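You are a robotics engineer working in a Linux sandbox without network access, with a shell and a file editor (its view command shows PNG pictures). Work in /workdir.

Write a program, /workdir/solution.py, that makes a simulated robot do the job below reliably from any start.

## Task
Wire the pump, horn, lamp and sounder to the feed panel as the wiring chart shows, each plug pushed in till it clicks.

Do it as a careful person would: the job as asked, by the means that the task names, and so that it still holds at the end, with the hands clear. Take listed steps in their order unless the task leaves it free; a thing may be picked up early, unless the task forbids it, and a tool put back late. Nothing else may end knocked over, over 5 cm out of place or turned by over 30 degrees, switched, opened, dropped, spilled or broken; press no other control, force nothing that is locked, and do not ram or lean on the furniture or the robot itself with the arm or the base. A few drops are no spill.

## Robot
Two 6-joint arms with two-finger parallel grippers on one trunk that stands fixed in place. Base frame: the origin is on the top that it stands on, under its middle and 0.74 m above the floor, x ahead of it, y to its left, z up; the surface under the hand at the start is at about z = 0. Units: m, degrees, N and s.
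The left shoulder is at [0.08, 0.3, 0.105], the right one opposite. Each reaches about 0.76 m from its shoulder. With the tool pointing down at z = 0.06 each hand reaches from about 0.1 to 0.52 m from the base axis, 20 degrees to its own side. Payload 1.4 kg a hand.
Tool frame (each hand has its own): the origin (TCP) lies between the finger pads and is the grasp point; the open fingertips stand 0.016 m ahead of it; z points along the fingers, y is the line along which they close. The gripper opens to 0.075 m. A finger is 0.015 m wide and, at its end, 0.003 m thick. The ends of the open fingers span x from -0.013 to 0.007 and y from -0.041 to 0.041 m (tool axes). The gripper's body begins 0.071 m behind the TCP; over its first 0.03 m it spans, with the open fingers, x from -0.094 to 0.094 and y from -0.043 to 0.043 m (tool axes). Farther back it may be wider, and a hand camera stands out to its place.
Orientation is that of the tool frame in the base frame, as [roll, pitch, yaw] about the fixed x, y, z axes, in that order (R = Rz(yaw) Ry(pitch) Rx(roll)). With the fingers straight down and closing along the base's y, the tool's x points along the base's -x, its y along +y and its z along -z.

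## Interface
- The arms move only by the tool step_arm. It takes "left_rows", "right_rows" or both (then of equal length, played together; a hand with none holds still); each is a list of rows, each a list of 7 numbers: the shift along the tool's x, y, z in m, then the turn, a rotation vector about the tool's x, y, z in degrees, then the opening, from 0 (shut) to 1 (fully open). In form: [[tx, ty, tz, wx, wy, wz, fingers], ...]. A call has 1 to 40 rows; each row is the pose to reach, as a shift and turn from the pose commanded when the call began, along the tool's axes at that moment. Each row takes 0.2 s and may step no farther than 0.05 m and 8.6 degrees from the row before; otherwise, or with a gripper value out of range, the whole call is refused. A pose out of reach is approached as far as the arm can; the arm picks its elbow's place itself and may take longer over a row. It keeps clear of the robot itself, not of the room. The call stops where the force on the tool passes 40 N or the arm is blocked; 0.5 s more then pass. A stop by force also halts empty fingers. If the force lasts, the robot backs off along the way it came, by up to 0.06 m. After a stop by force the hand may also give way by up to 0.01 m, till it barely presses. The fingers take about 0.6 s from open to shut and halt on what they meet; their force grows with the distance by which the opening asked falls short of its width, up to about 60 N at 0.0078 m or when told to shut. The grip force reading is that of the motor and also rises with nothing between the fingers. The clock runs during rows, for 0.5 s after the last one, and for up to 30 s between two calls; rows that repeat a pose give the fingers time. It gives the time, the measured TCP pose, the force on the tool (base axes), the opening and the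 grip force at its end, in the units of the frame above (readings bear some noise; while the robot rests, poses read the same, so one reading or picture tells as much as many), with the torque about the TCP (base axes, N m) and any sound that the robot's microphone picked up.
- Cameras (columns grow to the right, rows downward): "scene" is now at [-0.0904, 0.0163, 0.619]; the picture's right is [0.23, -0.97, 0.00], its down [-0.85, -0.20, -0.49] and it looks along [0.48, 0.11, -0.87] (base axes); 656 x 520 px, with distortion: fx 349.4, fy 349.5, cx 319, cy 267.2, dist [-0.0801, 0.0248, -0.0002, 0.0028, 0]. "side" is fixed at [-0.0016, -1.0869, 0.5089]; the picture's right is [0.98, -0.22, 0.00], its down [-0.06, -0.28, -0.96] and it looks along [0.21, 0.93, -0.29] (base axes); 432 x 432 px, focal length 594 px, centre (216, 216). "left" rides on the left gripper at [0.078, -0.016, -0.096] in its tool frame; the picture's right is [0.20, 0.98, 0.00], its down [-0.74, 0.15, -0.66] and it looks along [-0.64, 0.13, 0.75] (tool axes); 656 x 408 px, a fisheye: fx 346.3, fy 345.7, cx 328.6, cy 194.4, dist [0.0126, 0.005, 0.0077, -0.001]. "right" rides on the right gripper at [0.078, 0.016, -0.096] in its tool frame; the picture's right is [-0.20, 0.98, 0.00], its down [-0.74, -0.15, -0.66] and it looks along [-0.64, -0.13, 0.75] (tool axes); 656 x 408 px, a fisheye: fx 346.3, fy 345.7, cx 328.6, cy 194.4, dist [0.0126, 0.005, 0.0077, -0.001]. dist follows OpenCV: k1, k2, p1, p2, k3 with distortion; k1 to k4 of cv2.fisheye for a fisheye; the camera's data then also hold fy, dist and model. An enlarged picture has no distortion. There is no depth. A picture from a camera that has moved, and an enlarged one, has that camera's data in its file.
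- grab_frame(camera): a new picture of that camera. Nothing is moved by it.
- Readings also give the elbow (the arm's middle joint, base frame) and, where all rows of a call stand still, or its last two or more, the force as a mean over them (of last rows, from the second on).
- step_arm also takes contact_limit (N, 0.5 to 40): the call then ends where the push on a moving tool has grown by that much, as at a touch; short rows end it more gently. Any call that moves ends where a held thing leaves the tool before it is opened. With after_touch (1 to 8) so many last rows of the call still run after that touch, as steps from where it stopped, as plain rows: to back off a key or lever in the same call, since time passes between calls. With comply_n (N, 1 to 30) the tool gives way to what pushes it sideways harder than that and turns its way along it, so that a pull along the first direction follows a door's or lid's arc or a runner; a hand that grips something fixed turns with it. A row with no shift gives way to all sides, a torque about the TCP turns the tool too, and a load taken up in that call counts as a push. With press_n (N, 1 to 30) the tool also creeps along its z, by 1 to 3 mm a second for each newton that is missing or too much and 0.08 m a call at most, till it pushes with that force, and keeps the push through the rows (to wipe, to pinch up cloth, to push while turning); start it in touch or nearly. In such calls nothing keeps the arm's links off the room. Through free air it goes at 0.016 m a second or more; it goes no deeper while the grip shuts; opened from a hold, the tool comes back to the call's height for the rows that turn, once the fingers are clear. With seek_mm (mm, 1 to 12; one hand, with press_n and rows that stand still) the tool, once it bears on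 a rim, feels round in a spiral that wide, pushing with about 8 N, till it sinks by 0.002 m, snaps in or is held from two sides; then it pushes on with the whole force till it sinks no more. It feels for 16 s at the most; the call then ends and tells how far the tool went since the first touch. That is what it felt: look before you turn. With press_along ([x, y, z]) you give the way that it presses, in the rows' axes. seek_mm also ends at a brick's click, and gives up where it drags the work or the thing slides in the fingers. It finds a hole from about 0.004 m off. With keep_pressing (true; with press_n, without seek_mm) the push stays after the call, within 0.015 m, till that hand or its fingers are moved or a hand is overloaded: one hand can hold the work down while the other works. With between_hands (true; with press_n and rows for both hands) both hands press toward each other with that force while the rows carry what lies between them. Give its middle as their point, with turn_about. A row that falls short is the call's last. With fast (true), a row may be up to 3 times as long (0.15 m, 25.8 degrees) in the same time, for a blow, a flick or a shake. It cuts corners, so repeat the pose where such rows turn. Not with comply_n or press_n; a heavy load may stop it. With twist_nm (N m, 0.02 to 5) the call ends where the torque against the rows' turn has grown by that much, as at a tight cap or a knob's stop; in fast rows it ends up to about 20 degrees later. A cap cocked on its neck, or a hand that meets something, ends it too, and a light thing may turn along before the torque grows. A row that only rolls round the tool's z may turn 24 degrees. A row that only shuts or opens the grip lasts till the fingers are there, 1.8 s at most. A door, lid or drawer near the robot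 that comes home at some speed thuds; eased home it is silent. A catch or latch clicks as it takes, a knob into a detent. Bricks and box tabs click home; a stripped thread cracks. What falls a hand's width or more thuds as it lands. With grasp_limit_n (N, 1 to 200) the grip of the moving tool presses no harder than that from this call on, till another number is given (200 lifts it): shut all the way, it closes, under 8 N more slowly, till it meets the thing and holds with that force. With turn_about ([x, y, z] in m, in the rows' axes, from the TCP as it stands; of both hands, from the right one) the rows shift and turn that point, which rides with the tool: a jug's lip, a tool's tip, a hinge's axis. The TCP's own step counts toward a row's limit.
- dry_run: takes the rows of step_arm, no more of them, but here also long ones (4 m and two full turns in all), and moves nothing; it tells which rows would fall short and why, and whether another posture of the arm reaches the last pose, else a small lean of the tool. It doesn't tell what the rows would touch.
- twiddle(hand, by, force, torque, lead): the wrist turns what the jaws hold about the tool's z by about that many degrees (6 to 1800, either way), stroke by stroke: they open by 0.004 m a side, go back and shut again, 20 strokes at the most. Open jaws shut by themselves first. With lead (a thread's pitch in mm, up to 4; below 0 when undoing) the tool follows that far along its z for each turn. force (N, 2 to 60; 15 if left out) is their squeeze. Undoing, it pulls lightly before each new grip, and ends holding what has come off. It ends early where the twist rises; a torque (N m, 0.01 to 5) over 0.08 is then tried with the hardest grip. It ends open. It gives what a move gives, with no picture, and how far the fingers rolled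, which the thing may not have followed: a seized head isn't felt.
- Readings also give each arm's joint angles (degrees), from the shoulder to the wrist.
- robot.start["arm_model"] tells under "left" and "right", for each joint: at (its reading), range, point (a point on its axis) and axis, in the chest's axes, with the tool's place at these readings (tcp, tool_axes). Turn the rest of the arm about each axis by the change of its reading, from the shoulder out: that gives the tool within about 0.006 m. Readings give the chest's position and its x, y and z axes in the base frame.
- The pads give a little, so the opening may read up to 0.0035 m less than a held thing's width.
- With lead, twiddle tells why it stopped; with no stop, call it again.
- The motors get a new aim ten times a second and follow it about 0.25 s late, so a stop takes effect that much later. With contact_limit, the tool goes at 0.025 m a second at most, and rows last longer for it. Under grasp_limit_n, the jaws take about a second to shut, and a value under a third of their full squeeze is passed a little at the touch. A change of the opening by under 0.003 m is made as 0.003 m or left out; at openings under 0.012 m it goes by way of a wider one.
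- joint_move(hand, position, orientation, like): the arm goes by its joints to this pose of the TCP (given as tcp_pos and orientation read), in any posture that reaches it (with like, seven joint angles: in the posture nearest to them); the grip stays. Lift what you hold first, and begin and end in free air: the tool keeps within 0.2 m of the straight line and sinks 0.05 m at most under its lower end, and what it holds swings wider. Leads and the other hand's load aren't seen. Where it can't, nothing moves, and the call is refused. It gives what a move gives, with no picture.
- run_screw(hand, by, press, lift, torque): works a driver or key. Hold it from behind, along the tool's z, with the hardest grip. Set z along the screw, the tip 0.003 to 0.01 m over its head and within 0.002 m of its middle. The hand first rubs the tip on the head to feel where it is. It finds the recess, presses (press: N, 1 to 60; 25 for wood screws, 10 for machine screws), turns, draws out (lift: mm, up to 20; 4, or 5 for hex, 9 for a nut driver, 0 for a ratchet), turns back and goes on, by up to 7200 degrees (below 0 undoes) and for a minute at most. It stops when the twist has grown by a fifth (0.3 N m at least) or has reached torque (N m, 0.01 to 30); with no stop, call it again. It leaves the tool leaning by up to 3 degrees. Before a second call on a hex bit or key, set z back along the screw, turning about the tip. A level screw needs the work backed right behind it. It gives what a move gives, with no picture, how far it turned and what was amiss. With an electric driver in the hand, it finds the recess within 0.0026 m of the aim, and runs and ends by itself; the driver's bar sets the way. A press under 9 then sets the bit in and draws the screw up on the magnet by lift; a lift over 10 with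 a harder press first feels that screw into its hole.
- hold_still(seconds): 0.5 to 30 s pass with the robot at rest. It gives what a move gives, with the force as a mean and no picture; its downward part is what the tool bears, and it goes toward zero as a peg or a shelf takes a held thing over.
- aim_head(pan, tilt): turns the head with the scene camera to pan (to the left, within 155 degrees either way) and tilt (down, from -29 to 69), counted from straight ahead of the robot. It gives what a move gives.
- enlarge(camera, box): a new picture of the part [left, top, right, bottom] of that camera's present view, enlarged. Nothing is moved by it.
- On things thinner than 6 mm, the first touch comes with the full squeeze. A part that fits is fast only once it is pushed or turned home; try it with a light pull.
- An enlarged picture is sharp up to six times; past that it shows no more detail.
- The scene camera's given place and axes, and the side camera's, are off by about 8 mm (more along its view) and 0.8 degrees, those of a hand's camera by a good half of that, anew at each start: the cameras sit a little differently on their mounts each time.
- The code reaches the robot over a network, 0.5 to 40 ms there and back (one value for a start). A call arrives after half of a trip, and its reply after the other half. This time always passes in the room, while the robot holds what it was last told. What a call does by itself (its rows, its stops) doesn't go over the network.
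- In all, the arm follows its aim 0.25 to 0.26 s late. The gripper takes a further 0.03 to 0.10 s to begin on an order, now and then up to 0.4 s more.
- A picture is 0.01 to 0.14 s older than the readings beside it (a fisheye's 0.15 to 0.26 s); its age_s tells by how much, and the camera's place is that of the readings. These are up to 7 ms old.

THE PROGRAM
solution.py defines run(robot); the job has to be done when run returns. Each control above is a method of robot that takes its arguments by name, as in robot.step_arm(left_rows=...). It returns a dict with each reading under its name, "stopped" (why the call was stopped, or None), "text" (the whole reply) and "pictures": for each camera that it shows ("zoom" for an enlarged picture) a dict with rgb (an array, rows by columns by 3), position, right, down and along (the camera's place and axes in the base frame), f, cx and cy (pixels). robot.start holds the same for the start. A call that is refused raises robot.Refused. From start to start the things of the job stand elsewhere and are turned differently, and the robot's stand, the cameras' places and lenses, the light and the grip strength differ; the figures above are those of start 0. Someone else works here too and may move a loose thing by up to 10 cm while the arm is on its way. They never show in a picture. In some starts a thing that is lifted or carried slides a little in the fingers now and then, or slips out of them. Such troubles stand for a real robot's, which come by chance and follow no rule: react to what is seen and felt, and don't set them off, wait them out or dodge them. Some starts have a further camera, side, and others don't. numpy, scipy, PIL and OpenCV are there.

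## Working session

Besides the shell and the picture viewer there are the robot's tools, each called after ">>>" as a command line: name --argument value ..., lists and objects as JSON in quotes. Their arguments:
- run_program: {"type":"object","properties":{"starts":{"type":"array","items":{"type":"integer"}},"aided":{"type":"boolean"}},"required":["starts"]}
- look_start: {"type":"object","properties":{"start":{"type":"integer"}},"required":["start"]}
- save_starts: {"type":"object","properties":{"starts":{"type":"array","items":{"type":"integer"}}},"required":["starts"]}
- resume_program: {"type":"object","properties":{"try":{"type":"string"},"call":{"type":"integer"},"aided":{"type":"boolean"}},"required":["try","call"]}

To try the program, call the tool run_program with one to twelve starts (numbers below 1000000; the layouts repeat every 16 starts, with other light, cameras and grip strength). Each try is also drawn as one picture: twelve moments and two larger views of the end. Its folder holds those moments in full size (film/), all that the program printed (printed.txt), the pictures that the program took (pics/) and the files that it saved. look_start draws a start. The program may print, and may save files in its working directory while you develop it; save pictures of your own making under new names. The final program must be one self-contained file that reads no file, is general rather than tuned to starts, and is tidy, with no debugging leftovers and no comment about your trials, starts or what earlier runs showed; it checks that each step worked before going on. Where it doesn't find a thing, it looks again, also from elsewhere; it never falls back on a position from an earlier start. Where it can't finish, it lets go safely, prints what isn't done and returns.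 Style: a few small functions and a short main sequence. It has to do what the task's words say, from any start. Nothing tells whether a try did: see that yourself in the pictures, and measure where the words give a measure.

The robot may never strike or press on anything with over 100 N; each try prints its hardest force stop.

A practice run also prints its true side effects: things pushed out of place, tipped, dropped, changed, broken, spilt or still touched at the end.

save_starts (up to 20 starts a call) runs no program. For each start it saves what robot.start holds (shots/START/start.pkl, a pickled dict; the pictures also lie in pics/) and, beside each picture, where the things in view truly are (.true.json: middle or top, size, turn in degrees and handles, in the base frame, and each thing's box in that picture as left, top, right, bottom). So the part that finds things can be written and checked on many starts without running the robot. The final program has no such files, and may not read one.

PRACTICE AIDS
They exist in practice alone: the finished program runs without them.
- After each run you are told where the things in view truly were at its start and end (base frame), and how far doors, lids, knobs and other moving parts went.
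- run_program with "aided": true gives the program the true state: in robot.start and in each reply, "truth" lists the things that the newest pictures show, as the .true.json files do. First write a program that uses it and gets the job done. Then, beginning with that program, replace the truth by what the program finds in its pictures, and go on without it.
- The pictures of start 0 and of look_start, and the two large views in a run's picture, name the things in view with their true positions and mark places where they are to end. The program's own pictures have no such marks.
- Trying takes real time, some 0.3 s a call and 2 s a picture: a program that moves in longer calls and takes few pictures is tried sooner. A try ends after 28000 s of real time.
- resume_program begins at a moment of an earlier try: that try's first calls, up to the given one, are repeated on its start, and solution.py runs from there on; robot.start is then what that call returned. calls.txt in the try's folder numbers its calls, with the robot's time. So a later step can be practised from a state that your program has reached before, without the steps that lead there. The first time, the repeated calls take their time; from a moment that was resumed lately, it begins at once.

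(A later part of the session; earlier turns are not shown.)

```bash
cd /workdir && ls && cat mk.sh && wc -l src/*.py && cat src/0_head.py src/1_view.py src/2_arm.py
```

```text
base.py
bm.pkl
bm.py
bp.py
cal.py
cal2.py
d1.py
d2.py
d2all.py
d3.py
devlog.py
do.sh
dv.py
e1.py
e2.py
e3.py
e4.py
e5.py
e6.py
e7.py
ed.py
lib.py
mk.sh
mont.py
pic.py
pics
prog.py
rb.py
rp.py
runs
sb.py
sh2.py
shots
show.py
sid.py
sim0.py
solution.py
src
src_v1
src_v2
start0
t1.py
t10.py
t11.py
t12.py
t13.py
t14.py
t15.py
t16.py
t17.py
t18.py
t2.py
t2b.py
t3.py
t4.py
t5.py
t6.py
t7.py
t8.py
t9.py
tr.py
v0.py
views_004_start0.pkl
views_004_start16.pkl
x1.py
x2.py
x3.py
#!/bin/bash
# ./mk.sh [extra.py] : src/*.py (+ a dev file that overrides run) -> solution.py ; always also -> prog.py for offline tests
cat src/*.py > prog.py
cat prog.py $1 > solution.py
   69 src/0_head.py
   65 src/1_view.py
  169 src/2_arm.py
  138 src/3_find.py
   73 src/4_job.py
  150 src/5_fit.py
  298 src/6_plan.py
  215 src/7_act.py
   44 src/8_main.py
 1221 total
"""Wire the devices to the feed panel as the wiring chart shows.

The head camera reads the chart and surveys the bench. One plug at a time is then picked up and pushed
into its socket, both under the hand's own camera, since the arms' readings alone are too coarse.
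Lengths are in metres; angles are in degrees, except joint angles, which are in radians.
"""
import itertools
from collections import Counter
from contextlib import suppress
from dataclasses import dataclass, replace
from functools import cache

import cv2
import numpy as np
from scipy.optimize import least_squares, linear_sum_assignment
from scipy.spatial.transform import Rotation

AHEAD, LEFT, UP = np.eye(3)
RANDOM = np.random.default_rng(0)

# Sizes of the parts. A plug is placed by the rear end of its body.
BODY_RADIUS, BODY_LENGTH, PIN_LENGTH = 0.0074, 0.030, 0.009
FACE_RADIUS, SHOULDERS = 0.0059, (0.002, 0.0284)
RELIEF_RADII, RELIEF_LENGTH = (0.00445, 0.003), 0.011
CABLE_RADIUS, LEAD_REACH = 0.0022, 0.38
RING_RADIUS, HOLE_RADIUS, SOCKET_HEIGHT = 0.00975, 0.0034, 0.035
BLOCK_TOP, FEED_TOP, FEED_PITCH = 0.055, 0.075, 0.048

# Each colour as (log red/green, log blue/green), measured against the bench's wood.
COLOURS = {"orange": (0.43, -0.68), "grey": (-0.15, 0.21), "brown": (0.28, -0.14), "purple": (0.36, 0.97)}

# The arm. TIP is the corner of the fingertips that comes lowest when the tool is tilted.
TIP = np.array([0.007, 0.0, 0.016])
FULL_GAP = 0.075
STIFFNESS = np.array([400, 400, 400, 10.5, 10.5, 10.5])
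PARKED = np.radians([-100, 15, 70, 60, 90, 0])
READY = np.radians([0, -40, 115, 70, 90, 0])
RAISED = np.radians([0, -45, 120, 35, 90, 0])

# The grip for plugging in: tilted so that the fingers clear the blocks, near the rear end of the body.
TILT, LEAST_TILT, GRIP_ALONG, GRIP_DEPTH = 35, 28, 0.0055, 0.0045
OPEN_GAP, GRIPPED_GAP, HOVER = 0.026, 0.0135, 0.1


class Trouble(Exception):
    """A step did not work out."""


def unit(vector):
    return vector / np.linalg.norm(vector, axis=-1, keepdims=True)


def length(vector):
    return np.linalg.norm(vector, axis=-1)


def turn(axis, degrees):
    return cv2.Rodrigues(np.radians(degrees) * axis)[0]


def bearing(vector):
    return np.degrees(np.arctan2(vector[1], vector[0]))


def tool_axes(heading, tilt=TILT, roll=0):
    """The tool pointing down and `tilt` toward `heading`, then rolled about that heading."""
    return turn(UP, heading) @ turn(AHEAD, roll) @ turn(LEFT, 180 - tilt)


# ---------------------------------------------------------------- pictures

class View:
    """An enlarged (and so undistorted) picture together with its camera."""

    def __init__(self, picture):
        self.rgb = picture["rgb"]
        self.eye = np.array(picture["position"])
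        self.axes = camera_axes(picture)
        self.focal = picture["f"]
        self.middle = np.array([picture["cx"], picture["cy"]])

    def pixels(self, points):
        local = (points - self.eye) @ self.axes
        return local[..., :2] / np.maximum(local[..., 2:], 0.01) * self.focal + self.middle

    def rays(self, pixels):
        flat = (pixels - self.middle) / self.focal
        return unit(flat @ self.axes[:, :2].T + self.axes[:, 2])

    def at_height(self, pixels, height):
        rays = self.rays(pixels)
        return self.eye + rays * (height - self.eye[2]) / rays[..., 2:]

    def sample(self, image, points):
        """The values of an image where a grid of points in space appears in it; 0 outside."""
        return cv2.remap(image, self.pixels(points).astype(np.float32), None, cv2.INTER_LINEAR)


def camera_axes(picture):
    return np.column_stack([picture[key] for key in ("right", "down", "along")])


def enlarge(robot, camera, frame, local):
    """Enlarge the part of a camera's frame that holds these points, given in the camera's axes."""
    lens = np.array([[frame["f"], 0, frame["cx"]], [0, frame.get("fy", frame["f"]), frame["cy"]], [0, 0, 1]])
    project = cv2.fisheye.projectPoints if frame.get("model") == "fisheye" else cv2.projectPoints
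    pixels = project(local[:, None], np.zeros(3), np.zeros(3), lens, np.array(frame.get("dist", [0.0] * 5)))[0][:, 0]
    size = np.array(frame["rgb"].shape[1::-1])
    low = np.clip(pixels.min(0), 0, size - 60)
    high = np.clip(pixels.max(0), low + 60, size)
    return robot.enlarge(camera=camera, box=[int(v) for v in (*low, *high)])["pictures"]["zoom"]


def corners(low, high):
    return np.array(list(itertools.product(*zip(low, high))), float)


class Head:
    """The scene camera."""

    def __init__(self, robot):
        self.robot = robot
        self.aim(0)

    def aim(self, pan):
        self.robot.aim_head(pan=pan, tilt=57)
        self.frame = self.robot.grab_frame(camera="scene")["pictures"]["scene"]

    def look(self, low, high):
        """A view of the box between two corners."""
        local = (corners(low, high) - self.frame["position"]) @ camera_axes(self.frame)
        return View(enlarge(self.robot, "scene", self.frame, local))


# ---------------------------------------------------------------- the arms

class Arm:
    """One arm with its kinematics and its camera. A pose is the place of TIP and the tool's axes."""

    def __init__(self, robot, name):
        self.robot, self.name, self.reading = robot, name, robot.start
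        model, chest = robot.start["arm_model"][name], np.array(robot.start["chest axes"])
        self.moving = np.ptp(model["range"], axis=1) > 0
        self.rest = np.radians(model["at"])[self.moving]
        self.limits = np.radians(model["range"])[self.moving].T
        self.pivots = np.array(model["point"])[self.moving] @ chest + robot.start["chest position"]
        self.spindles = unit(np.array(model["axis"])[self.moving] @ chest)
        self.rest_axes = Rotation.from_matrix((np.array(model["tool_axes"]) @ chest).T).as_matrix()
        self.rest_tip = np.array(model["tcp"]) @ chest + robot.start["chest position"] + self.rest_axes @ TIP
        self.frame = robot.start["pictures"][name]
        self.eye = (self.frame["position"] - self.tip) @ self.axes
        self.eye_axes = self.axes.T @ camera_axes(self.frame)
        self.offset, self.skew, self.heard = np.zeros(3), np.eye(3), ""
        self.opening = min(self.gap / FULL_GAP, 1)

    @property
    def joints(self):
        return np.radians(self.reading[self.name + "_joint angles"])[self.moving]

    @property
    def axes(self):
        return Rotation.from_euler("xyz", self.reading[self.name + "_orientation"], degrees=True).as_matrix()

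    @property
    def true_axes(self):
        return self.skew @ self.axes

    @property
    def tip(self):
        return self.reading[self.name + "_tcp_pos"] + self.axes @ TIP

    @property
    def gap(self):
        return self.reading[self.name + "_finger_gap"]

    @property
    def force(self):
        return self.reading[self.name + "_contact_force"]

    def forward(self, joints):
        """The pose at these joint angles, and its Jacobian."""
        axes, shift, spindles, pivots = np.eye(3), np.zeros(3), [], []
        for spindle, pivot, angle in zip(self.spindles, self.pivots, joints - self.rest):
            spindles.append(axes @ spindle)
            pivots.append(axes @ pivot + shift)
            axes = axes @ cv2.Rodrigues(spindle * angle)[0]
            shift = pivots[-1] - axes @ pivot
        tip = axes @ self.rest_tip + shift
        return tip, axes @ self.rest_axes, np.hstack([np.cross(spindles, tip - pivots), spindles]).T

    def solve(self, tip, axes, margin=0):
        """Joint angles for a pose that stay `margin` degrees inside their limits, or None."""
        joints = self.rest.copy()
        joints[0] = np.radians(bearing(tip - 0.2 * axes[:, 2] - self.pivots[0])) * self.spindles[0, 2]
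        joints[5] = np.radians((bearing(-axes[:, 0]) - np.degrees(joints[0]) * self.spindles[0, 2] + 180) % 360 - 180)
        joints[5] *= self.spindles[5, 2]
        weights = np.array([1, 1, 1, 0.2, 0.2, 0.2])
        for _ in range(30):
            at, held, jacobian = self.forward(joints)
            error = np.r_[tip - at, cv2.Rodrigues(axes @ held.T)[0][:, 0]]
            if np.abs(error).max() < 1e-4:
                room = min((joints - self.limits[0]).min(), (self.limits[1] - joints).min())
                return joints if room > np.radians(margin) else None
            scaled = jacobian * weights[:, None]
            change = np.linalg.solve(scaled.T @ scaled + 1e-4 * np.eye(6), scaled.T @ (error * weights))
            joints = np.clip(joints + change / max(1, np.abs(change).max() / 0.4), *(self.limits + [[-0.2], [0.2]]))
        return None

    def path(self, start, goal, pace=0.03, arch=None):
        """Poses that turn the joints evenly. With `arch`, the fingertips keep to a line that arches by so much."""
        first, last = self.forward(start)[0], self.forward(goal)[0]
        extent = max(np.abs(goal - start).max() * 0.45, length(goal - start) * 0.3, length(last - first))
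        poses = []
        for share in np.linspace(0, 1, int((extent + 6 * (arch or 0)) / pace) + 2):
            joints = start + share * (goal - start)
            for _ in range(0 if arch is None else 3):
                at, _, jacobian = self.forward(joints)
                joints[:3] += np.linalg.solve(jacobian[:3, :3], first + share * (last - first) - at)
            tip, axes, _ = self.forward(joints)
            outward = unit((tip - self.pivots[0]) * (1, 1, 0))
            poses.append((tip + (arch or 0) * np.sin(np.pi * share) * unit(UP + 0.6 * outward), axes))
        return poses

    def rows(self, poses):
        """Poses as the robot takes them. The first stands for the pose commanded now."""
        tcps, axes = [pose[0] - pose[1] @ TIP for pose in poses], [pose[1] for pose in poses]
        turns = Rotation.from_matrix(axes[0].T @ np.array(axes[1:])).as_rotvec(degrees=True)
        for before, rotation in zip(turns, turns[1:]):
            if length(rotation - before) > 180:
                rotation -= 360 * unit(rotation)
        rows = np.c_[(tcps[1:] - tcps[0]) @ axes[0], turns, np.full(len(turns), self.opening)]
        return {self.name + "_rows": rows.tolist()}

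    def can_follow(self, poses):
        """Whether these poses are in reach and keep the arm off the robot itself."""
        some = [poses[index] for index in np.unique(np.linspace(0, len(poses) - 1, 41).round().astype(int))]
        return "every row is in reach" in self.robot.dry_run(**self.rows(some))["text"]

    def reaches(self, *poses):
        """Whether the arm can go from READY through these poses, well within its joints' limits."""
        postures = [self.solve(*pose, margin=5) for pose in poses]
        if any(posture is None for posture in postures):
            return False
        return self.can_follow(self.path(self.joints, READY, 0.09) + self.path(READY, postures[0], 0.06, 0.04) + list(poses))

    def play(self, poses):
        for first in range(0, len(poses) - 1, 40):
            self.reading = self.robot.step_arm(**self.rows(poses[first:first + 41]))
            self.heard += "".join(line for line in self.reading["text"].splitlines() if "heard" in line)
            if self.reading["stopped"]:
                raise Trouble(f"the {self.name} arm was stopped: {self.reading['stopped']}")

    def follow(self, path):
        self.play(path + path[-1:] * 2)
        if length(self.tip - path[-1][0]) > 0.025:
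            raise Trouble(f"the {self.name} arm fell short of its aim")

    def swing(self, goal):
        self.follow(self.path(self.joints, goal))

    def go(self, tip, axes, pace=0.03):
        """Bring the fingertips to a pose, as straight as the robot's own body allows."""
        goal = self.solve(tip, axes)
        for arch in (0, 0.04, 0.08) if goal is not None else ():
            path = self.path(self.joints, goal, pace, arch)
            if self.can_follow(path):
                return self.follow(path)
        raise Trouble(f"a pose is out of the {self.name} arm's reach")

    def shift(self, by, pace=0.02):
        """Move the commanded pose without turning it."""
        count = int(length(by) / pace) + 1
        self.play([(self.tip + min(step / count, 1) * by, self.axes) for step in range(count + 2)])

    def settle(self, goal):
        """Shift until the readings put the fingertips at `goal`: the joints' friction makes them lag."""
        for gain in (1, 0.8, 0.8):
            if length(goal - self.tip) > 0.0012:
                self.shift(gain * (goal - self.tip))

    def lower(self, most):
        """Go down by `most`, or until the hand rests lightly on something: then it lags behind or feels it."""
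        free = 7
        for height in self.tip[2] - np.arange(0.0025, most + 0.001, 0.0025):
            self.shift(-0.0025 * UP)
            free = min(free, self.force[2])
            if self.tip[2] > height + 0.003 or self.force[2] > max(free, 1) + 6:
                return

    def set_gap(self, gap):
        self.opening = gap / FULL_GAP
        self.play([(self.tip, self.axes)] * 2)

    def look(self, point, radius):
        """A view of everything within `radius` of a point."""
        local = ((point - self.tip) @ self.true_axes - self.eye) @ self.eye_axes
        across = unit(np.cross([0, 1, 0], local))
        square = local + radius * np.array([across, -across, np.cross(unit(local), across), np.cross(across, unit(local))])
        view = View(enlarge(self.robot, self.name, self.frame, square))
        view.eye, view.axes = self.tip + self.true_axes @ self.eye, self.skew @ view.axes
        return view
```

```bash
cd /workdir && cat src/3_find.py src/4_job.py
```

```text
# ---------------------------------------------------------------- finding things

@dataclass(eq=False)
class Socket:
    name: str
    place: np.ndarray
    colour: str = ""
    feed: bool = False
    seated: bool = False
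    tilts: dict = None


@dataclass(eq=False)
class Plug:
    colour: str
    rear: np.ndarray
    aim: np.ndarray
    score: float = 0.0

    @property
    def middle(self):
        return self.rear + self.aim * BODY_LENGTH / 2

    @property
    def point(self):
        return self.rear + self.aim * (BODY_LENGTH + PIN_LENGTH)


def grid(middle, across, along, half_size, step):
    """Points on a plane, as rows by columns by 3."""
    columns, rows = (np.arange(-round(half / step), round(half / step) + 1) * step for half in half_size)
    return middle + columns[None, :, None] * across + rows[:, None, None] * along


def find_rings(view, middle, half_size):
    """The middles of the white socket rings on an upright plane, the clearest first."""
    points = grid(middle, LEFT, UP, half_size, 0.0005)
    radii = length(grid(0, LEFT, UP, (0.013, 0.013), 0.0005))
    ring = np.float32((radii > HOLE_RADIUS) & (radii < RING_RADIUS))
    score = cv2.matchTemplate(np.float32(view.sample(view.rgb.min(2), points)), ring, cv2.TM_CCOEFF_NORMED)
    peaks = (score == cv2.dilate(score, np.ones((51, 51)))) & (score > 0.5)
    edge = len(ring) // 2
    return points[edge:-edge, edge:-edge][peaks][np.argsort(-score[peaks])]


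def feed_row(rings):
    """The four rings that stand evenly in a close row, from left to right."""
    for four in itertools.combinations(rings[:12], 4):
        row = np.array(sorted(four, key=lambda ring: -ring[1]))
        steps = row[:-1] - row[1:]
        if length(steps - steps.mean(0)).max() < 0.004 and length(steps.mean(0) - FEED_PITCH * LEFT) < 0.012:
            return row
    raise Trouble("the four sockets of the feed panel are not in view")


def colour_masks(view):
    """Where a picture has each lead's colour, and where it is black."""
    hue, saturation, value = cv2.split(cv2.cvtColor(view.rgb, cv2.COLOR_RGB2HSV))
    wood = (hue > 8) & (hue < 30) & (saturation > 20) & (saturation < 130) & (value > 80)
    if wood.mean() < 0.05:
        raise Trouble("the bench is not in view")
    smooth = cv2.GaussianBlur(np.float32(view.rgb), (0, 0), 0.7) + 4
    logs = np.log(smooth / np.median(smooth[wood], 0))
    red, blue = logs[..., 0] - logs[..., 1], logs[..., 2] - logs[..., 1]
    dark = logs.max(2) < -0.6
    masks = {
        "orange": (red > 0.15) & (blue < -0.25) & (red < -1.2 * blue) & (logs[..., 0] > -0.45),
        "brown": (red > 0.13) & (blue > -0.45) & (blue < 0.2) & (red > -1.1 * blue) & (logs.mean(2) < 0.05),
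        "purple": (red > 0) & (blue > 0.4),
        "grey": (red < -0.06) & (blue > 0.11) & (blue < 0.45) & ~dark,
        "black": dark,
    }
    return {name: np.float32(mask) for name, mask in masks.items()}


def on_plugs(view, rears, aims, pattern):
    """Lay a pattern of points (along the plug, across it, toward the camera) on many plug poses."""
    across = unit(np.cross(view.eye - rears, aims))
    return rears[:, None] + pattern @ np.stack([aims, across, np.cross(aims, across)], 1)


def spots(along, across, out=0.0):
    """A pattern of points from millimetres along and across a plug."""
    return np.array([(a, b, out) for a in along for b in across]) / 1000


def find_plugs(view, masks, colour, height):
    """The plugs of a colour that lie at about this height, the best first: body, black relief, cable."""
    own, black = masks[colour], masks["black"] * (1 - masks[colour])
    scale = view.focal / length(view.at_height(np.array(own.shape[::-1]) / 2, height) - view.eye)

    def round_about(mask, size):
        return cv2.blur(mask, (int(size * scale) | 1,) * 2)

    def share(mask, pattern):
        return view.sample(mask, on_plugs(view, middles - aim * BODY_LENGTH / 2, aim, pattern)).mean(1)

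    likely = (round_about(own, 0.008) > 0.6) & (round_about(own, 0.04) < 0.55) & (round_about(black, 0.045) > 0.005)
    step = max(1, round(0.0015 * scale))
    middles = view.at_height(np.argwhere(likely[::step, ::step])[:30000, ::-1] * step, height)
    if not len(middles):
        return []
    best, aims = np.zeros(len(middles)), np.zeros((len(middles), 3))
    for heading in np.arange(0, 360, 7.5):
        aim = np.tile(turn(UP, heading) @ AHEAD, (len(middles), 1))
        body = share(own, spots(range(2, 27, 4), (-5.5, -3, 0, 3, 5.5), 3))
        beside = share(own, np.r_[spots(range(2, 27, 4), (-11, 11)), spots((-8, -14, -20), (-8, 8)), spots((32, 35), (-6, 6), 7)])
        relief = share(black, spots((-2, -4.5, -7, -9.5), (-2, 0, 2), 2))
        bare = 1 - share(black, spots(range(-18, 27, 6), (-13, 13)))
        cable = np.minimum(2 * share(own, spots((-15, -17, -19), (-2, 0, 2))), 1)
        score = (body - 1.5 * beside) * np.sqrt(relief * bare * (0.4 + 0.6 * cable))
        aims[score > best] = aim[score > best]
        best = np.maximum(best, score)
    plugs = []
    for index in np.argsort(-best)[:np.sum(best > 0.4)]:
        if all(length(middles[index] - plug.middle) > 0.02 for plug in plugs):
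            plugs.append(Plug(colour, middles[index] - aims[index] * BODY_LENGTH / 2, aims[index], best[index]))
    return plugs


def find_cable(view, masks, colour, height):
    """Short stretches of a lead's cable, each given like a plug whose rear end lies there."""
    places = view.at_height(np.argwhere(masks[colour][::2, ::2])[:, ::-1] * 2, height)
    places = places[RANDOM.permutation(len(places))[:5000]]
    if not len(places):
        return []
    aims, scores = np.array([turn(UP, heading) @ AHEAD for heading in range(0, 180, 6)]), []
    for aim in aims:
        on, off = (view.sample(masks[colour], on_plugs(view, places, np.tile(aim, (len(places), 1)), pattern)).mean(1)
                   for pattern in (spots(range(-15, 16, 3), (-1, 0, 1)), spots(range(-15, 16, 3), (-6, 6))))
        scores.append(on - 2 * off)
    best, aims, stretches = np.max(scores, 0), aims[np.argmax(scores, 0)], []
    for index in np.argsort(-best)[:np.sum(best > 0.6)]:
        if all(length(places[index] - stretch.rear) > 0.015 for stretch in stretches):
            stretches.append(Plug(colour, places[index], aims[index], best[index]))
    return stretches


# ---------------------------------------------------------------- reading the job

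def word_shape(brightness):
    """The word on a white field, cut out and stretched to one size, so that two words can be compared."""
    white = np.percentile(brightness, 90)
    _, labels, stats, _ = cv2.connectedComponentsWithStats(np.uint8(brightness > 0.75 * white), connectivity=4)
    field = np.zeros(brightness.shape, np.uint8)
    outline = cv2.convexHull(np.argwhere(labels == 1 + stats[1:, 4].argmax())[:, ::-1].astype(np.int32))
    field = cv2.erode(cv2.fillConvexPoly(field, outline, 1), np.ones((3, 3)))
    _, labels, stats, _ = cv2.connectedComponentsWithStats(field * (brightness < 0.6 * white))
    letters = 1 + np.flatnonzero(stats[1:, 3] > 0.7 * stats[1:, 3].max(initial=0))
    if not len(letters):
        raise Trouble("a label cannot be read")
    left, top, width, height = cv2.boundingRect(np.uint8(np.isin(labels, letters)))
    word = cv2.GaussianBlur(cv2.resize(np.float32(brightness[top:top + height, left:left + width]), (64, 20)), (0, 0), 1)
    return unit((word - word.mean()).ravel())


def pair_off(costs):
    return linear_sum_assignment(costs)[1]


def read_chart(view, middle):
    """The chart's rows from the top down: the colour of each lead and the shape of its device's name."""
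    lean = unit(UP + 0.35 * AHEAD)
    rgb = view.sample(view.rgb, grid(middle + 0.16 * AHEAD + 0.15 * UP, -LEFT, -lean, (0.32, 0.16), 0.0004))
    brightness = cv2.GaussianBlur(rgb.min(2), (0, 0), 1)
    paper = brightness > 0.85 * cv2.dilate(brightness, np.ones((25, 25)))
    _, _, stats, _ = cv2.connectedComponentsWithStats(np.uint8(paper), connectivity=4)
    boxes = [box for box in stats[1:, :4] if 200 < box[2] < 400 and 2.5 < box[2] / box[3] < 6]
    boxes = [box for box in boxes if sum((abs(box - other)[[0, 2, 3]] < (40, 25, 12)).all() for other in boxes) > 2]
    if len(boxes) != len(COLOURS):
        raise Trouble("the chart cannot be read")
    tints, words = [], []
    for left, top, width, height in sorted(boxes, key=lambda box: box[1]):
        row, column = int(top + 0.75 * height), int(left - 0.1 * width)
        tint = np.log(rgb[row - 4:row + 5, column - 4:column + 5].mean((0, 1)) + 4)
        tints.append(tint[[0, 2]] - tint[1])
        words.append(word_shape(brightness[top:top + height, left:left + width]))
    known = np.array(list(COLOURS.values()))
    names = np.array(list(COLOURS))[pair_off(length((tints - np.mean(tints, 0))[:, None] - (known - known.mean(0))))]
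    return names.tolist(), np.array(words)


def rings_on_bench(view, middle, half_width, half_height):
    found = find_rings(view, middle, (half_width, half_height))
    return view.at_height(view.pixels(found), SOCKET_HEIGHT)


def read_job(head):
    """All the sockets, each with the colour of the lead that belongs in it."""
    wide = head.look((0.25, -0.35, 0), (0.55, 0.35, 0.08))
    feeds = feed_row(rings_on_bench(wide, np.array([0.4, 0, SOCKET_HEIGHT]), 0.35, 0.14))
    middle = feeds.mean(0)
    colours, words = read_chart(head.look(middle + (0.1, -0.28, 0), middle + (0.22, 0.28, 0.25)), middle)
    devices, labels = [], []
    for side in (1, -1):
        centre = middle + side * 0.27 * LEFT
        view = head.look(centre - (0.03, 0.17, 0.03), centre + (0.05, 0.17, 0.05))
        for ring in rings_on_bench(view, centre, 0.17, 0.025)[:2]:
            top = grid(ring + (0.011, 0, BLOCK_TOP - SOCKET_HEIGHT), -LEFT, -AHEAD, (0.03, 0.016), 0.0003)
            devices.append(ring)
            labels.append(word_shape(view.sample(view.rgb.min(2), top)))
    if len(devices) != len(words):
        raise Trouble("not every device's socket is in view")
    likeness = words @ np.array(labels).T
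    sockets = []
    for row, (colour, device) in enumerate(zip(colours, pair_off(-likeness))):
        sockets.append(Socket(f"feed {row + 1}", feeds[row], colour, feed=True))
        sockets.append(Socket(f"the device of row {row + 1}", devices[device], colour))
    return sockets
```

```bash
cd /workdir && cat src/5_fit.py src/6_plan.py
```

```text
# ---------------------------------------------------------------- measuring from close by

def search(score, size):
    """The point near 0, in units of its uncertainty, that scores best in ever sharper pictures."""
    trials = RANDOM.normal(size=(2000, size))
    for blur in np.repeat((0.0008, 0.0004, 0.0002, 0.0001), 4):
        values = score(trials, blur) - 0.004 * (trials ** 2).sum(1)
        best = trials[np.argsort(-values)[:40]]
        scatter = RANDOM.multivariate_normal(np.zeros(size), 0.5 * np.cov(best.T) + (50 * blur) ** 2 * np.eye(size), 440)
        trials = np.r_[best, np.tile(best, (11, 1)) + scatter]
    return best[:10].mean(0), values.max()


def slopes(image, sigma):
    """How much each channel steps up across an edge, to the right and downward."""
    sigma = max(sigma, 0.8)
    smooth = cv2.GaussianBlur(np.float32(image), (0, 0), sigma)
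    right, down = (np.atleast_3d(cv2.Sobel(smooth, -1, *order, scale=0.31 * sigma)) for order in ((1, 0), (0, 1)))
    nearby = cv2.dilate(np.sqrt((right ** 2 + down ** 2).sum(2)), np.ones((int(3 * sigma) | 1,) * 2))
    return np.array([right, down]) / (nearby + 4 + 0.12 * np.atleast_3d(smooth).mean(2))[..., None]


def edge_steps(view, slope, strokes):
    """The steps in a picture across and along short strokes in space; two points in a row make a stroke."""
    pixels = np.float32(view.pixels(strokes))
    along = unit(pixels[:, 1::2] - pixels[:, ::2])[..., None]
    right, down = (np.atleast_3d(cv2.remap(part, (pixels[:, 1::2] + pixels[:, ::2]) / 2, None, cv2.INTER_LINEAR))
                   for part in slope)
    return right * along[:, :, 1] - down * along[:, :, 0], right * along[:, :, 0] + down * along[:, :, 1]


def arc(along, radius, angles):
    """Strokes round a plug's axis; angle 0 faces the camera."""
    ends = np.radians(np.add.outer(angles, (-3, 3)).ravel())
    return np.c_[np.full(len(ends), along), radius * np.sin(ends), radius * np.cos(ends)]


def flanks(alongs, radii, angle):
    """Strokes down both sides of a cylinder or cone."""
    shares = np.add.outer(np.linspace(0.15, 0.85, 6), (-0.02, 0.02)).ravel()
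    along, radius = np.interp(shares, (0, 1), alongs), np.interp(shares, (0, 1), radii)
    return np.concatenate([np.c_[along, radius * np.sin(side), radius * np.cos(side)] for side in np.radians((angle, -angle))])


def plug_outline(view, plug):
    """The strokes of a plug's outline as a camera behind it sees it."""
    behind = (plug.rear - view.eye) @ plug.aim
    aside = length(np.cross(plug.rear - view.eye, plug.aim))
    taper = (RELIEF_RADII[0] - RELIEF_RADII[1]) / RELIEF_LENGTH
    body, relief = np.degrees(np.arccos(np.clip(np.array([BODY_RADIUS, RELIEF_RADII[0] - taper * behind]) / aside, -1, 1)))
    return np.concatenate([
        arc(SHOULDERS[1], BODY_RADIUS, range(-60, 61, 6)), flanks(SHOULDERS, (BODY_RADIUS, BODY_RADIUS), body),
        arc(SHOULDERS[0], BODY_RADIUS, np.r_[-125:-84:8, 85:126:8]), arc(0, FACE_RADIUS, range(-108, 109, 12)),
        arc(0, RELIEF_RADII[0], range(-100, 101, 10)), flanks((0, -RELIEF_LENGTH), RELIEF_RADII, relief),
        arc(-RELIEF_LENGTH, RELIEF_RADII[1], range(-75, 76, 15)), arc(-RELIEF_LENGTH, CABLE_RADIUS, range(-75, 76, 15))])


def fit_plug(view, guess, shifts, sway):
    """Fit a plug's outline near a guess. `shifts` and `sway` are how far its place and aim may be off."""
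    outline, scale = plug_outline(view, guess), view.focal / length(guess.rear - view.eye)
    slope = cache(lambda blur: slopes(view.rgb, max(blur, 0.00025) * scale))

    def poses(trials):
        return guess.rear + trials[:, :3] @ shifts, unit(guess.aim + trials[:, 3:] @ sway)

    def score(trials, blur):
        across, along = edge_steps(view, slope(blur), on_plugs(view, *poses(trials), outline))
        return np.maximum(length(across) - length(along), 0).mean(1)

    best, value = search(score, 5)
    rears, aims = poses(best[None])
    return Plug(guess.colour, rears[0], aims[0], value)


def fit_ring(view, guess, across, deep):
    """The middle of a socket's ring, which may be partly hidden, and how much of its outline was seen."""
    outline = np.r_[arc(0, RING_RADIUS, np.arange(0, 360, 6)), arc(0, HOLE_RADIUS, np.arange(0, 360, 12))[::-1]]
    shifts = np.array([deep * unit(guess - view.eye), across * LEFT, across * UP])
    scale = view.focal / length(guess - view.eye)
    slope = cache(lambda blur: slopes(view.rgb.min(2), blur * scale))

    def score(trials, blur):
        steps, along = edge_steps(view, slope(blur), (guess + trials @ shifts)[:, None] + outline)
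        return np.maximum(steps - abs(along), 0).mean((1, 2))

    best, value = search(score, 3)
    return guess + best @ shifts, value


def find_skew(view):
    """The small turn of a camera that makes the edges of the panel and the blocks level or upright."""
    ends = cv2.createLineSegmentDetector().detect(cv2.cvtColor(view.rgb, cv2.COLOR_RGB2GRAY))[0].reshape(-1, 2, 2)
    ends = ends[(length(ends[:, 0] - ends[:, 1]) > 20) & (view.rays(ends)[..., 2].max(1) < 0.03)]
    weights = np.minimum(length(ends[:, 0] - ends[:, 1]), 120)
    normals = unit(np.cross(view.rays(ends[:, 0]), view.rays(ends[:, 1])))

    def score(trials, blur):
        askew = abs(Rotation.from_rotvec(0.04 * trials).as_matrix()[:, 1:] @ normals.T).min(1)
        return 2 * np.exp(-(askew / (20 * blur)) ** 2) @ weights / weights.sum()

    return Rotation.from_rotvec(0.04 * search(score, 3)[0]).as_matrix()


def find_fingertips(view, axes):
    """The pixels of the two fingertips, seen dark against the wall."""
    brightness = cv2.GaussianBlur(view.rgb.max(2), (0, 0), 1)
    dark = np.uint8(brightness < 0.6 * np.median(brightness[:len(brightness) // 3]))
    _, labels, stats, _ = cv2.connectedComponentsWithStats(cv2.morphologyEx(dark, cv2.MORPH_OPEN, np.ones((3, 3))))
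    fingers = [index for index in np.argsort(-stats[:, 4]) if index and stats[index, [1, 3]].sum() == len(dark)][:2]
    if len(fingers) < 2:
        raise Trouble("the fingertips are not in view")
    tips = []
    for index in sorted(fingers, key=lambda index: stats[index, 0]):
        pixels = np.argwhere(labels == index)[:, ::-1]
        reach = pixels @ unit(axes[:, 2] @ view.axes[:, :2])
        tips.append(pixels[reach > reach.max() - 3].mean(0))
    return np.array(tips)


def calibrate_camera(arm):
    """Find where the hand's camera truly sits, from how it sees the fingertips."""
    arm.opening = 0.8
    for swivel in (0, -20, 20):
        arm.swing(RAISED + np.radians([swivel, 0, 0, 0, 0, 0]))
        view = arm.look(arm.tip, 0.05)
        tips = arm.tip + np.outer((-1, 1), arm.axes[:, 1]) * (arm.gap / 2 + 0.0015)
        with suppress(Trouble):
            seen = find_fingertips(view, arm.axes)
            fit = least_squares(lambda error: (view.pixels(tips - arm.axes @ error) - seen).ravel(), np.zeros(3))
            if abs(fit.fun).max() < 6 and length(fit.x) < 0.025:
                arm.eye += fit.x
                return
    raise Trouble(f"the {arm.name} camera does not find the fingertips")


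def calibrate_reach(arm, sockets):
    """Find how the arm's own coordinates differ from the head camera's, from the feed panel's sockets."""
    middle = np.mean([socket.place for socket in sockets if socket.feed], 0)
    side = np.sign(arm.pivots[0, 1])
    for back, aside in ((0.11, 0.05), (0.09, 0.09), (0.12, 0.02)):
        with suppress(Trouble):
            arm.go(middle + (-back, side * aside, 0.095), tool_axes(0, 30))
            view = arm.look(middle, 0.13)
            row = feed_row(find_rings(view, middle, (0.14, 0.06)))
            scale = 3 * FEED_PITCH / length(row[0] - row[-1])
            arm.offset = view.eye + scale * (row.mean(0) - view.eye) - middle
            return
    raise Trouble(f"the {arm.name} camera does not find the feed panel")


# ---------------------------------------------------------------- planning

class Bench:
    """One survey: the loose plugs, the cables and the fixed obstacles."""

    def __init__(self, head, arms, sockets):
        self.sockets, self.views = sockets, []
        self.middle = np.mean([socket.place for socket in sockets if socket.feed], 0)
        for y in self.middle[1] + np.array([0.26, -0.26]):
            self.add(head.look((0.03, y - 0.31, 0), (self.middle[0] + 0.04, y + 0.31, 0.06)))
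        self.leads = [(view, {colour: cv2.morphologyEx(masks[colour], cv2.MORPH_OPEN, np.ones((2, 2))) for colour in COLOURS})
                      for view, masks in self.views]
        for socket in sockets:
            socket.seated = socket.seated and self.shows_plug(socket)
        self.boxes = obstacles(sockets, self.middle)
        self.plugs = {colour: self.loose_plugs(colour, 0.55) for colour in COLOURS}
        missing = [colour for colour in COLOURS if len(self.plugs[colour]) < len(self.empty_sockets(colour))]
        if missing:
            self.look_again(arms)
            self.plugs.update({colour: self.loose_plugs(colour, 0.4) for colour in missing})

    def add(self, view):
        self.views.append((view, colour_masks(view)))

    def look_again(self, arms):
        """Look for the missing plugs with the hands' cameras, to both sides of each arm."""
        for arm in arms:
            arm.skew = np.eye(3)
            arm.swing(READY)
            for roll in (-90, 90):
                arm.swing(READY + np.radians([0, 0, 0, 0, 0, roll]))
                view = arm.look((arm.tip - 0.1 * arm.axes[:, 0]) * (1, 1, 0), 0.18)
                view.eye -= arm.offset
                with suppress(Trouble):
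                    self.add(view)
            arm.swing(READY)
            arm.swing(PARKED)

    def shows_plug(self, socket):
        body = grid(socket.place - AHEAD * BODY_LENGTH / 2, AHEAD, LEFT, (0.01, 0.005), 0.001)
        return max(view.sample(masks[socket.colour], body).mean() for view, masks in self.views) > 0.2

    def empty_sockets(self, colour):
        return [socket for socket in self.sockets if socket.colour == colour and not socket.seated]

    def anchors(self, colour):
        return [socket.place for socket in self.sockets if socket.colour == colour and socket.seated]

    def loose_plugs(self, colour, least):
        found = []
        for view, masks in self.views if self.empty_sockets(colour) else ():
            for plug in find_plugs(view, masks, colour, BODY_RADIUS):
                raised = view.at_height(view.pixels(plug.middle), SOCKET_HEIGHT) + AHEAD * BODY_LENGTH / 2
                if any(length(raised - socket.place) < (0.035 if socket.colour == colour else 0.012)
                       for socket in self.sockets if socket.seated):
                    continue
                if plug.middle[0] > self.middle[0] + 0.015:
                    plug = replace(plug, rear=view.at_height(view.pixels(plug.rear), BLOCK_TOP + BODY_RADIUS))
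                if plug.score > least and 0 < plug.middle[0] < self.middle[0] + 0.03 and abs(plug.middle - self.middle)[1] < 0.52:
                    found.append(plug)
        plugs = []
        for plug in sorted(found, key=lambda plug: -plug.score):
            if all(length(plug.middle - other.middle) > 0.04 for other in plugs):
                plugs.append(plug)
        return plugs[:len(self.empty_sockets(colour))]

    def pairs(self, colour):
        """Each empty socket of a lead with the loose plug meant for it, or with None where that is hidden."""
        sockets = self.empty_sockets(colour)
        orders = itertools.permutations(self.plugs[colour] + [None] * (len(sockets) - len(self.plugs[colour])))
        return min((list(zip(sockets, order)) for order in orders),
                   key=lambda pairs: sum(length(plug.middle - socket.place) ** 2 for socket, plug in pairs if plug))

    def clutter(self, points, colour, others=COLOURS):
        """The share of these points on which a lead of another colour lies."""
        covered = [view.sample(solid[other], points) for view, solid in self.leads for other in others if other != colour]
        return np.max(covered, 0).mean() if covered else 0

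    def is_snagged(self, plug, socket):
        """Whether a plugged-in lead lies across the part of a cable that is lifted on the way to a socket."""
        behind = np.clip((plug.rear - socket.place)[1] * plug.aim[1], 0.07, 0.3)
        strip = grid(plug.point - plug.aim * (behind + 0.05) / 2, plug.aim, np.cross(UP, plug.aim), (behind / 2 + 0.025, 0.01), 0.001)
        seated = [colour for colour in COLOURS if self.anchors(colour)]
        return self.clutter(strip + 0.005 * UP, plug.colour, seated) * strip[..., 0].size > 30

    def clearance(self, points):
        """The least distance from these points to an obstacle; negative inside one."""
        beyond = np.maximum(self.boxes[:, None, 0] - points, points - self.boxes[:, None, 1])
        return (length(np.maximum(beyond, 0)) + np.minimum(beyond.max(2), 0)).min()


def obstacles(sockets, middle):
    """Boxes, as two corners each, round the panel, the chart, the devices, the seated plugs and the robot."""
    boxes = [middle + np.array([(0, -0.105, -0.1), (0.065, 0.105, FEED_TOP - SOCKET_HEIGHT)]),
             middle + np.array([(0.11, -0.28, -0.1), (0.25, 0.28, 0.27)]),
             [(-0.05, -0.05, -0.1), (0.045, 0.05, 0.7)]]
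    boxes += [[(0.0, y - 0.045, -0.1), (0.105, y + 0.045, 0.14)] for y in (-0.3, 0.3)]
    for socket in sockets:
        if not socket.feed:
            boxes.append(socket.place + np.array([(0, -0.025, -0.1), (0.022, 0.025, BLOCK_TOP - SOCKET_HEIGHT)]))
            boxes.append(socket.place + np.array([(0.025, -0.042, -0.1), (0.1, 0.042, 0.085)]))
        if socket.seated:
            boxes.append(socket.place + np.array([(-0.06, -0.007, -0.012), (0, 0.007, 0.007)]))
    return np.array(boxes)


def hand_points(arm):
    """Points on the outside of the hand with its fingers ready to grip, from TIP in the tool's axes."""
    half = OPEN_GAP / 2
    rungs = [[(back, half + thick, z), (front, half + thick, z)] for back, front, thick, z in (
        (0.007, -0.004, 0.003, 0.016), (0.007, -0.027, 0.008, -0.01), (0.007, -0.045, 0.014, -0.029),
        (0.007, -0.09, 0.022, -0.055), (0.03, -0.094, 0.033, -0.07), (0.04, -0.094, 0.033, -0.11), (0.04, -0.04, 0.03, -0.2))]
    side = np.concatenate([np.linspace(*np.linspace(low, high, 4, axis=1), 6).reshape(-1, 3)
                           for low, high in zip(rungs, rungs[1:])])
    return np.r_[side - TIP, side * (1, -1, 1) - TIP, arm.eye + corners([-0.014] * 3, [0.014] * 3)]


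@dataclass
class Grasp:
    """How a hand takes a plug: how far along it, and how the tool is swivelled, tilted and rolled against it."""
    arm: Arm
    along: float
    swivel: float
    tilt: float
    roll: float

    def pose(self, plug):
        heading = bearing(plug.aim) + self.swivel
        depth = min(GRIP_DEPTH, BODY_RADIUS - 0.009 * np.sin(np.radians(abs(self.roll))))
        tip = plug.rear + self.along * plug.aim - depth * turn(UP, heading) @ turn(AHEAD, self.roll) @ UP
        return tip, tool_axes(heading, self.tilt, self.roll)

    def above(self, plug, height):
        """The pose from which the hand looks at the plug and comes down on it."""
        tip, axes = self.pose(plug)
        return tip + height * unit(0.6 * UP - axes[:, 2]), axes

    def cost(self, plug, bench):
        """How awkward this grasp is; infinite where it is out of reach or the hand would not fit."""
        arm, (tip, axes) = self.arm, self.pose(plug)
        hand, high = hand_points(arm) @ axes.T, self.above(plug, HOVER)[0]
        room = bench.clearance(tip + hand)
        if room < 0.001 or bench.clearance(high + hand) < 0.01 or length(tip + axes @ arm.eye - arm.pivots[1]) < 0.085:
            return np.inf
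        if any(arm.solve(place + arm.offset, axes, 6) is None for place in (tip, high)):
            return np.inf
        forward = unit(np.cross(axes[:, 1], UP))
        under = grid(tip + 0.003 * forward, forward, np.cross(UP, forward), (0.009, OPEN_GAP / 2 + 0.004), 0.002)
        return (15 * bench.clutter(under + 0.003 * UP, plug.colour) + 200 * max(0.012 - room, 0)
                + abs(self.roll) / 15 + abs((self.swivel + 90) % 180 - 90) / 15 + abs(self.tilt - 30) / 100
                + 4 * max(length(tip - arm.pivots[0]) - 0.4, 0))

    def is_clear(self, plug):
        """Whether the arm keeps off the robot's own body, with some room to spare."""
        plug = replace(plug, rear=plug.rear + self.arm.offset)
        tip, axes = self.pose(plug)
        inward = unit((self.arm.pivots[0] - tip) * (1, 1, 0))
        return self.arm.reaches(self.above(plug, HOVER), (tip, axes), (tip + 0.01 * inward, axes))


def pose_before(arm, held, ring, roll, back, up=0.0):
    """The hand's pose that points a held plug at a socket, its pin this far before it and above it."""
    axes = tool_axes(0, TILT, roll)
    axes = Rotation.align_vectors([AHEAD], [axes @ held.aim])[0].as_matrix() @ axes
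    return ring - back * AHEAD + up * UP - axes @ held.point, arm.skew.T @ axes


def find_roll(arm, held, ring, spare):
    """The least roll of the tool with which an arm can push a held plug into a socket, or None."""
    most = 50 if abs(ring[1] - arm.pivots[0, 1]) < 0.12 else 10
    for roll in sorted(range(-most, most + 1, 10), key=abs):
        places = ((0.015, 0.05), (0.026 + spare, 0), (-0.012 - spare, 0))
        if arm.reaches(*(pose_before(arm, held, ring, roll, back, up) for back, up in places)):
            return roll
    return None


def find_tilts(arms, socket):
    """For each arm that can serve a socket, the tilt at which it should grip the plug."""
    tilts = {}
    for arm in arms:
        ring = socket.place + arm.offset
        tilt = TILT if length(ring - arm.pivots[0]) > 0.29 else LEAST_TILT
        axes = tool_axes(0, tilt)
        if find_roll(arm, Plug("", (GRIP_DEPTH * UP - GRIP_ALONG * AHEAD) @ axes, AHEAD @ axes), ring, 0.008) is not None:
            tilts[arm] = tilt
    return tilts


def cheapest(grasps, plug, bench):
    for cost, grasp in sorted(((grasp.cost(plug, bench), grasp) for grasp in grasps), key=lambda pair: pair[0]):
        if cost < np.inf and grasp.is_clear(plug):
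            return cost, grasp
    return np.inf, None


def plugging_grasps(socket, swivels=(0, 10, -10, 20, -20), rolls=(0, 8, -8)):
    return [Grasp(arm, GRIP_ALONG, swivel, tilt, roll) for arm, tilt in socket.tilts.items()
            for swivel in swivels for roll in rolls]


def moving_grasps(arms):
    return [Grasp(arm, along, 0, tilt, roll) for arm in arms for along in (0.011, 0.018, 0.004)
            for tilt in (10, 25, 40) for roll in (0, 12, -12, 22, -22)]


def cable_grasps(arms):
    return [Grasp(arm, 0, swivel, tilt, 0) for arm in arms for swivel in (0, 180) for tilt in (10, 30)]


def free_place(plug, grasp, socket, bench):
    """A clear place near the plug where this grasp can lay it and from where it can be plugged in."""
    options = [(x, y, swing) for x in np.arange(0.16, bench.middle[0] - 0.07, 0.02)
               for y in plug.rear[1] + np.arange(-0.24, 0.25, 0.03) for swing in range(-140, 141, 20)]
    direct = plugging_grasps(socket, (0,), (0,))
    for x, y, swing in sorted(options, key=lambda o: np.hypot(o[0] - plug.rear[0], o[1] - plug.rear[1]) + abs(o[2]) / 700):
        laid = replace(plug, rear=np.array([x, y, BODY_RADIUS]), aim=turn(UP, bearing(plug.aim) + swing) @ AHEAD)
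        sprung = replace(laid, aim=turn(UP, -swing / 3) @ laid.aim)
        if (length(laid.rear - plug.rear) > 0.03 and abs(y - bench.middle[1]) < 0.38
                and all(length(laid.rear - anchor) < LEAD_REACH for anchor in bench.anchors(plug.colour))
                and bench.clutter(grid(laid.middle, AHEAD, LEFT, (0.028, 0.028), 0.002), plug.colour) < 0.01
                and grasp.cost(laid, bench) < np.inf
                and all(cheapest(direct, pose, bench)[0] < 0.8 for pose in (laid, sprung)) and grasp.is_clear(laid)):
            return laid
    return None


def plan_plugging(bench, arms, socket, plug):
    cost, grasp = cheapest(plugging_grasps(socket), plug, bench)
    return cost, plug_in, grasp, plug, socket


def plan_moving(bench, arms, socket, plug):
    cost, grasp = cheapest(moving_grasps(arms), plug, bench)
    laid = free_place(plug, grasp, socket, bench) if cost < np.inf else None
    return cost if laid else np.inf, move_plug, grasp, plug, laid


def pull_cost(bench, socket, plug, stretch, laid):
    """How little is gained by taking a cable from `stretch` to `laid`, with its plug trailing behind."""
    trail, aim = length(plug.rear - stretch.rear), unit((plug.rear - laid.rear) * (1, 1, 0))
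    drawn = replace(plug, rear=laid.rear + trail * aim, aim=aim)
    if (length(plug.rear - laid.rear) < trail + 0.04 or abs(laid.rear[1] - bench.middle[1]) > 0.34
            or any(length(laid.rear - anchor) > length(stretch.rear - anchor) + 0.03 for anchor in bench.anchors(plug.colour))):
        return np.inf
    pushed = sum(max(length(stretch.rear - other.rear) - length(laid.rear - other.rear), 0) for other in bench.plugs[plug.colour])
    crossed = bench.clutter(np.linspace(stretch.rear, laid.rear, 100)[None] + 0.01 * UP, plug.colour)
    return (2 * bench.is_snagged(drawn, socket) + 30 * max(0.08 - bench.clearance(drawn.middle), 0) + 15 * pushed + 20 * crossed
            + 3 * trail + 3 * length(laid.rear - stretch.rear) + 1 - stretch.score)


def plan_pulling(bench, arms, socket, plug):
    """Take the cable near its awkward or hidden plug, and draw that plug into the open."""
    stretches = [stretch for view, masks in bench.views[:2] for stretch in find_cable(view, masks, socket.colour, CABLE_RADIUS)]
    other_end = (bench.anchors(socket.colour) + [other.rear for other in bench.plugs[socket.colour]] + [bench.middle])[0]
    plug = plug or max(stretches, key=lambda stretch: length(stretch.rear - other_end), default=None)
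    plans = []
    for stretch in stretches:
        if 0.04 < length(stretch.rear - plug.rear) < 0.3:
            grasps = [(grasp.cost(stretch, bench), grasp) for grasp in cable_grasps(arms)]
            for reach, heading in itertools.product((0.08, 0.15), range(0, 360, 30)):
                laid = replace(stretch, rear=stretch.rear + reach * turn(UP, heading) @ AHEAD)
                effort = pull_cost(bench, socket, plug, stretch, laid)
                plans += [(cost + effort, grasp, stretch, laid) for cost, grasp in grasps if cost + effort < np.inf]
    for cost, grasp, stretch, laid in sorted(plans, key=lambda plan: plan[0]):
        if grasp.cost(laid, bench) < 2 and grasp.is_clear(stretch) and grasp.is_clear(laid):
            return cost, pull_cable, grasp, stretch, laid
    return (np.inf,)


def delay(bench, socket, plug):
    """How long a plug can wait. Those near the sockets go first, since seated plugs would cover them."""
    distance = bench.middle[0] - plug.middle[0] if plug else 0.3
    return 60 * min(distance, 0.12) + 20 * distance + (0 if bench.anchors(socket.colour) else 3 + 1.5 * socket.feed)


def choose_step(bench, arms, tries):
    """The best step to take next: plug in, or first move a plug or pull its cable. What has failed counts less."""
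    options = []
    for socket, plug in itertools.chain(*map(bench.pairs, COLOURS)):
        efforts = {plan_pulling: 3}
        if plug:
            snag = 6 * (bench.is_snagged(plug, socket) and not tries[socket, plan_moving])
            efforts.update({plan_plugging: snag, plan_moving: snag + 1.5})
        options += [(delay(bench, socket, plug) + effort + 1.5 * tries[socket, planner], planner, socket, plug)
                    for planner, effort in efforts.items()]
    best = (np.inf,)
    for extra, planner, socket, plug in sorted(options, key=lambda option: option[0]):
        if extra < best[0]:
            cost, *step = planner(bench, arms, socket, plug)
            if cost + extra < best[0]:
                best = cost + extra, (socket, planner), *step
    if best[0] == np.inf:
        raise Trouble("no loose plug can be reached")
    tries[best[1]] += 1
    return best[2:]
```

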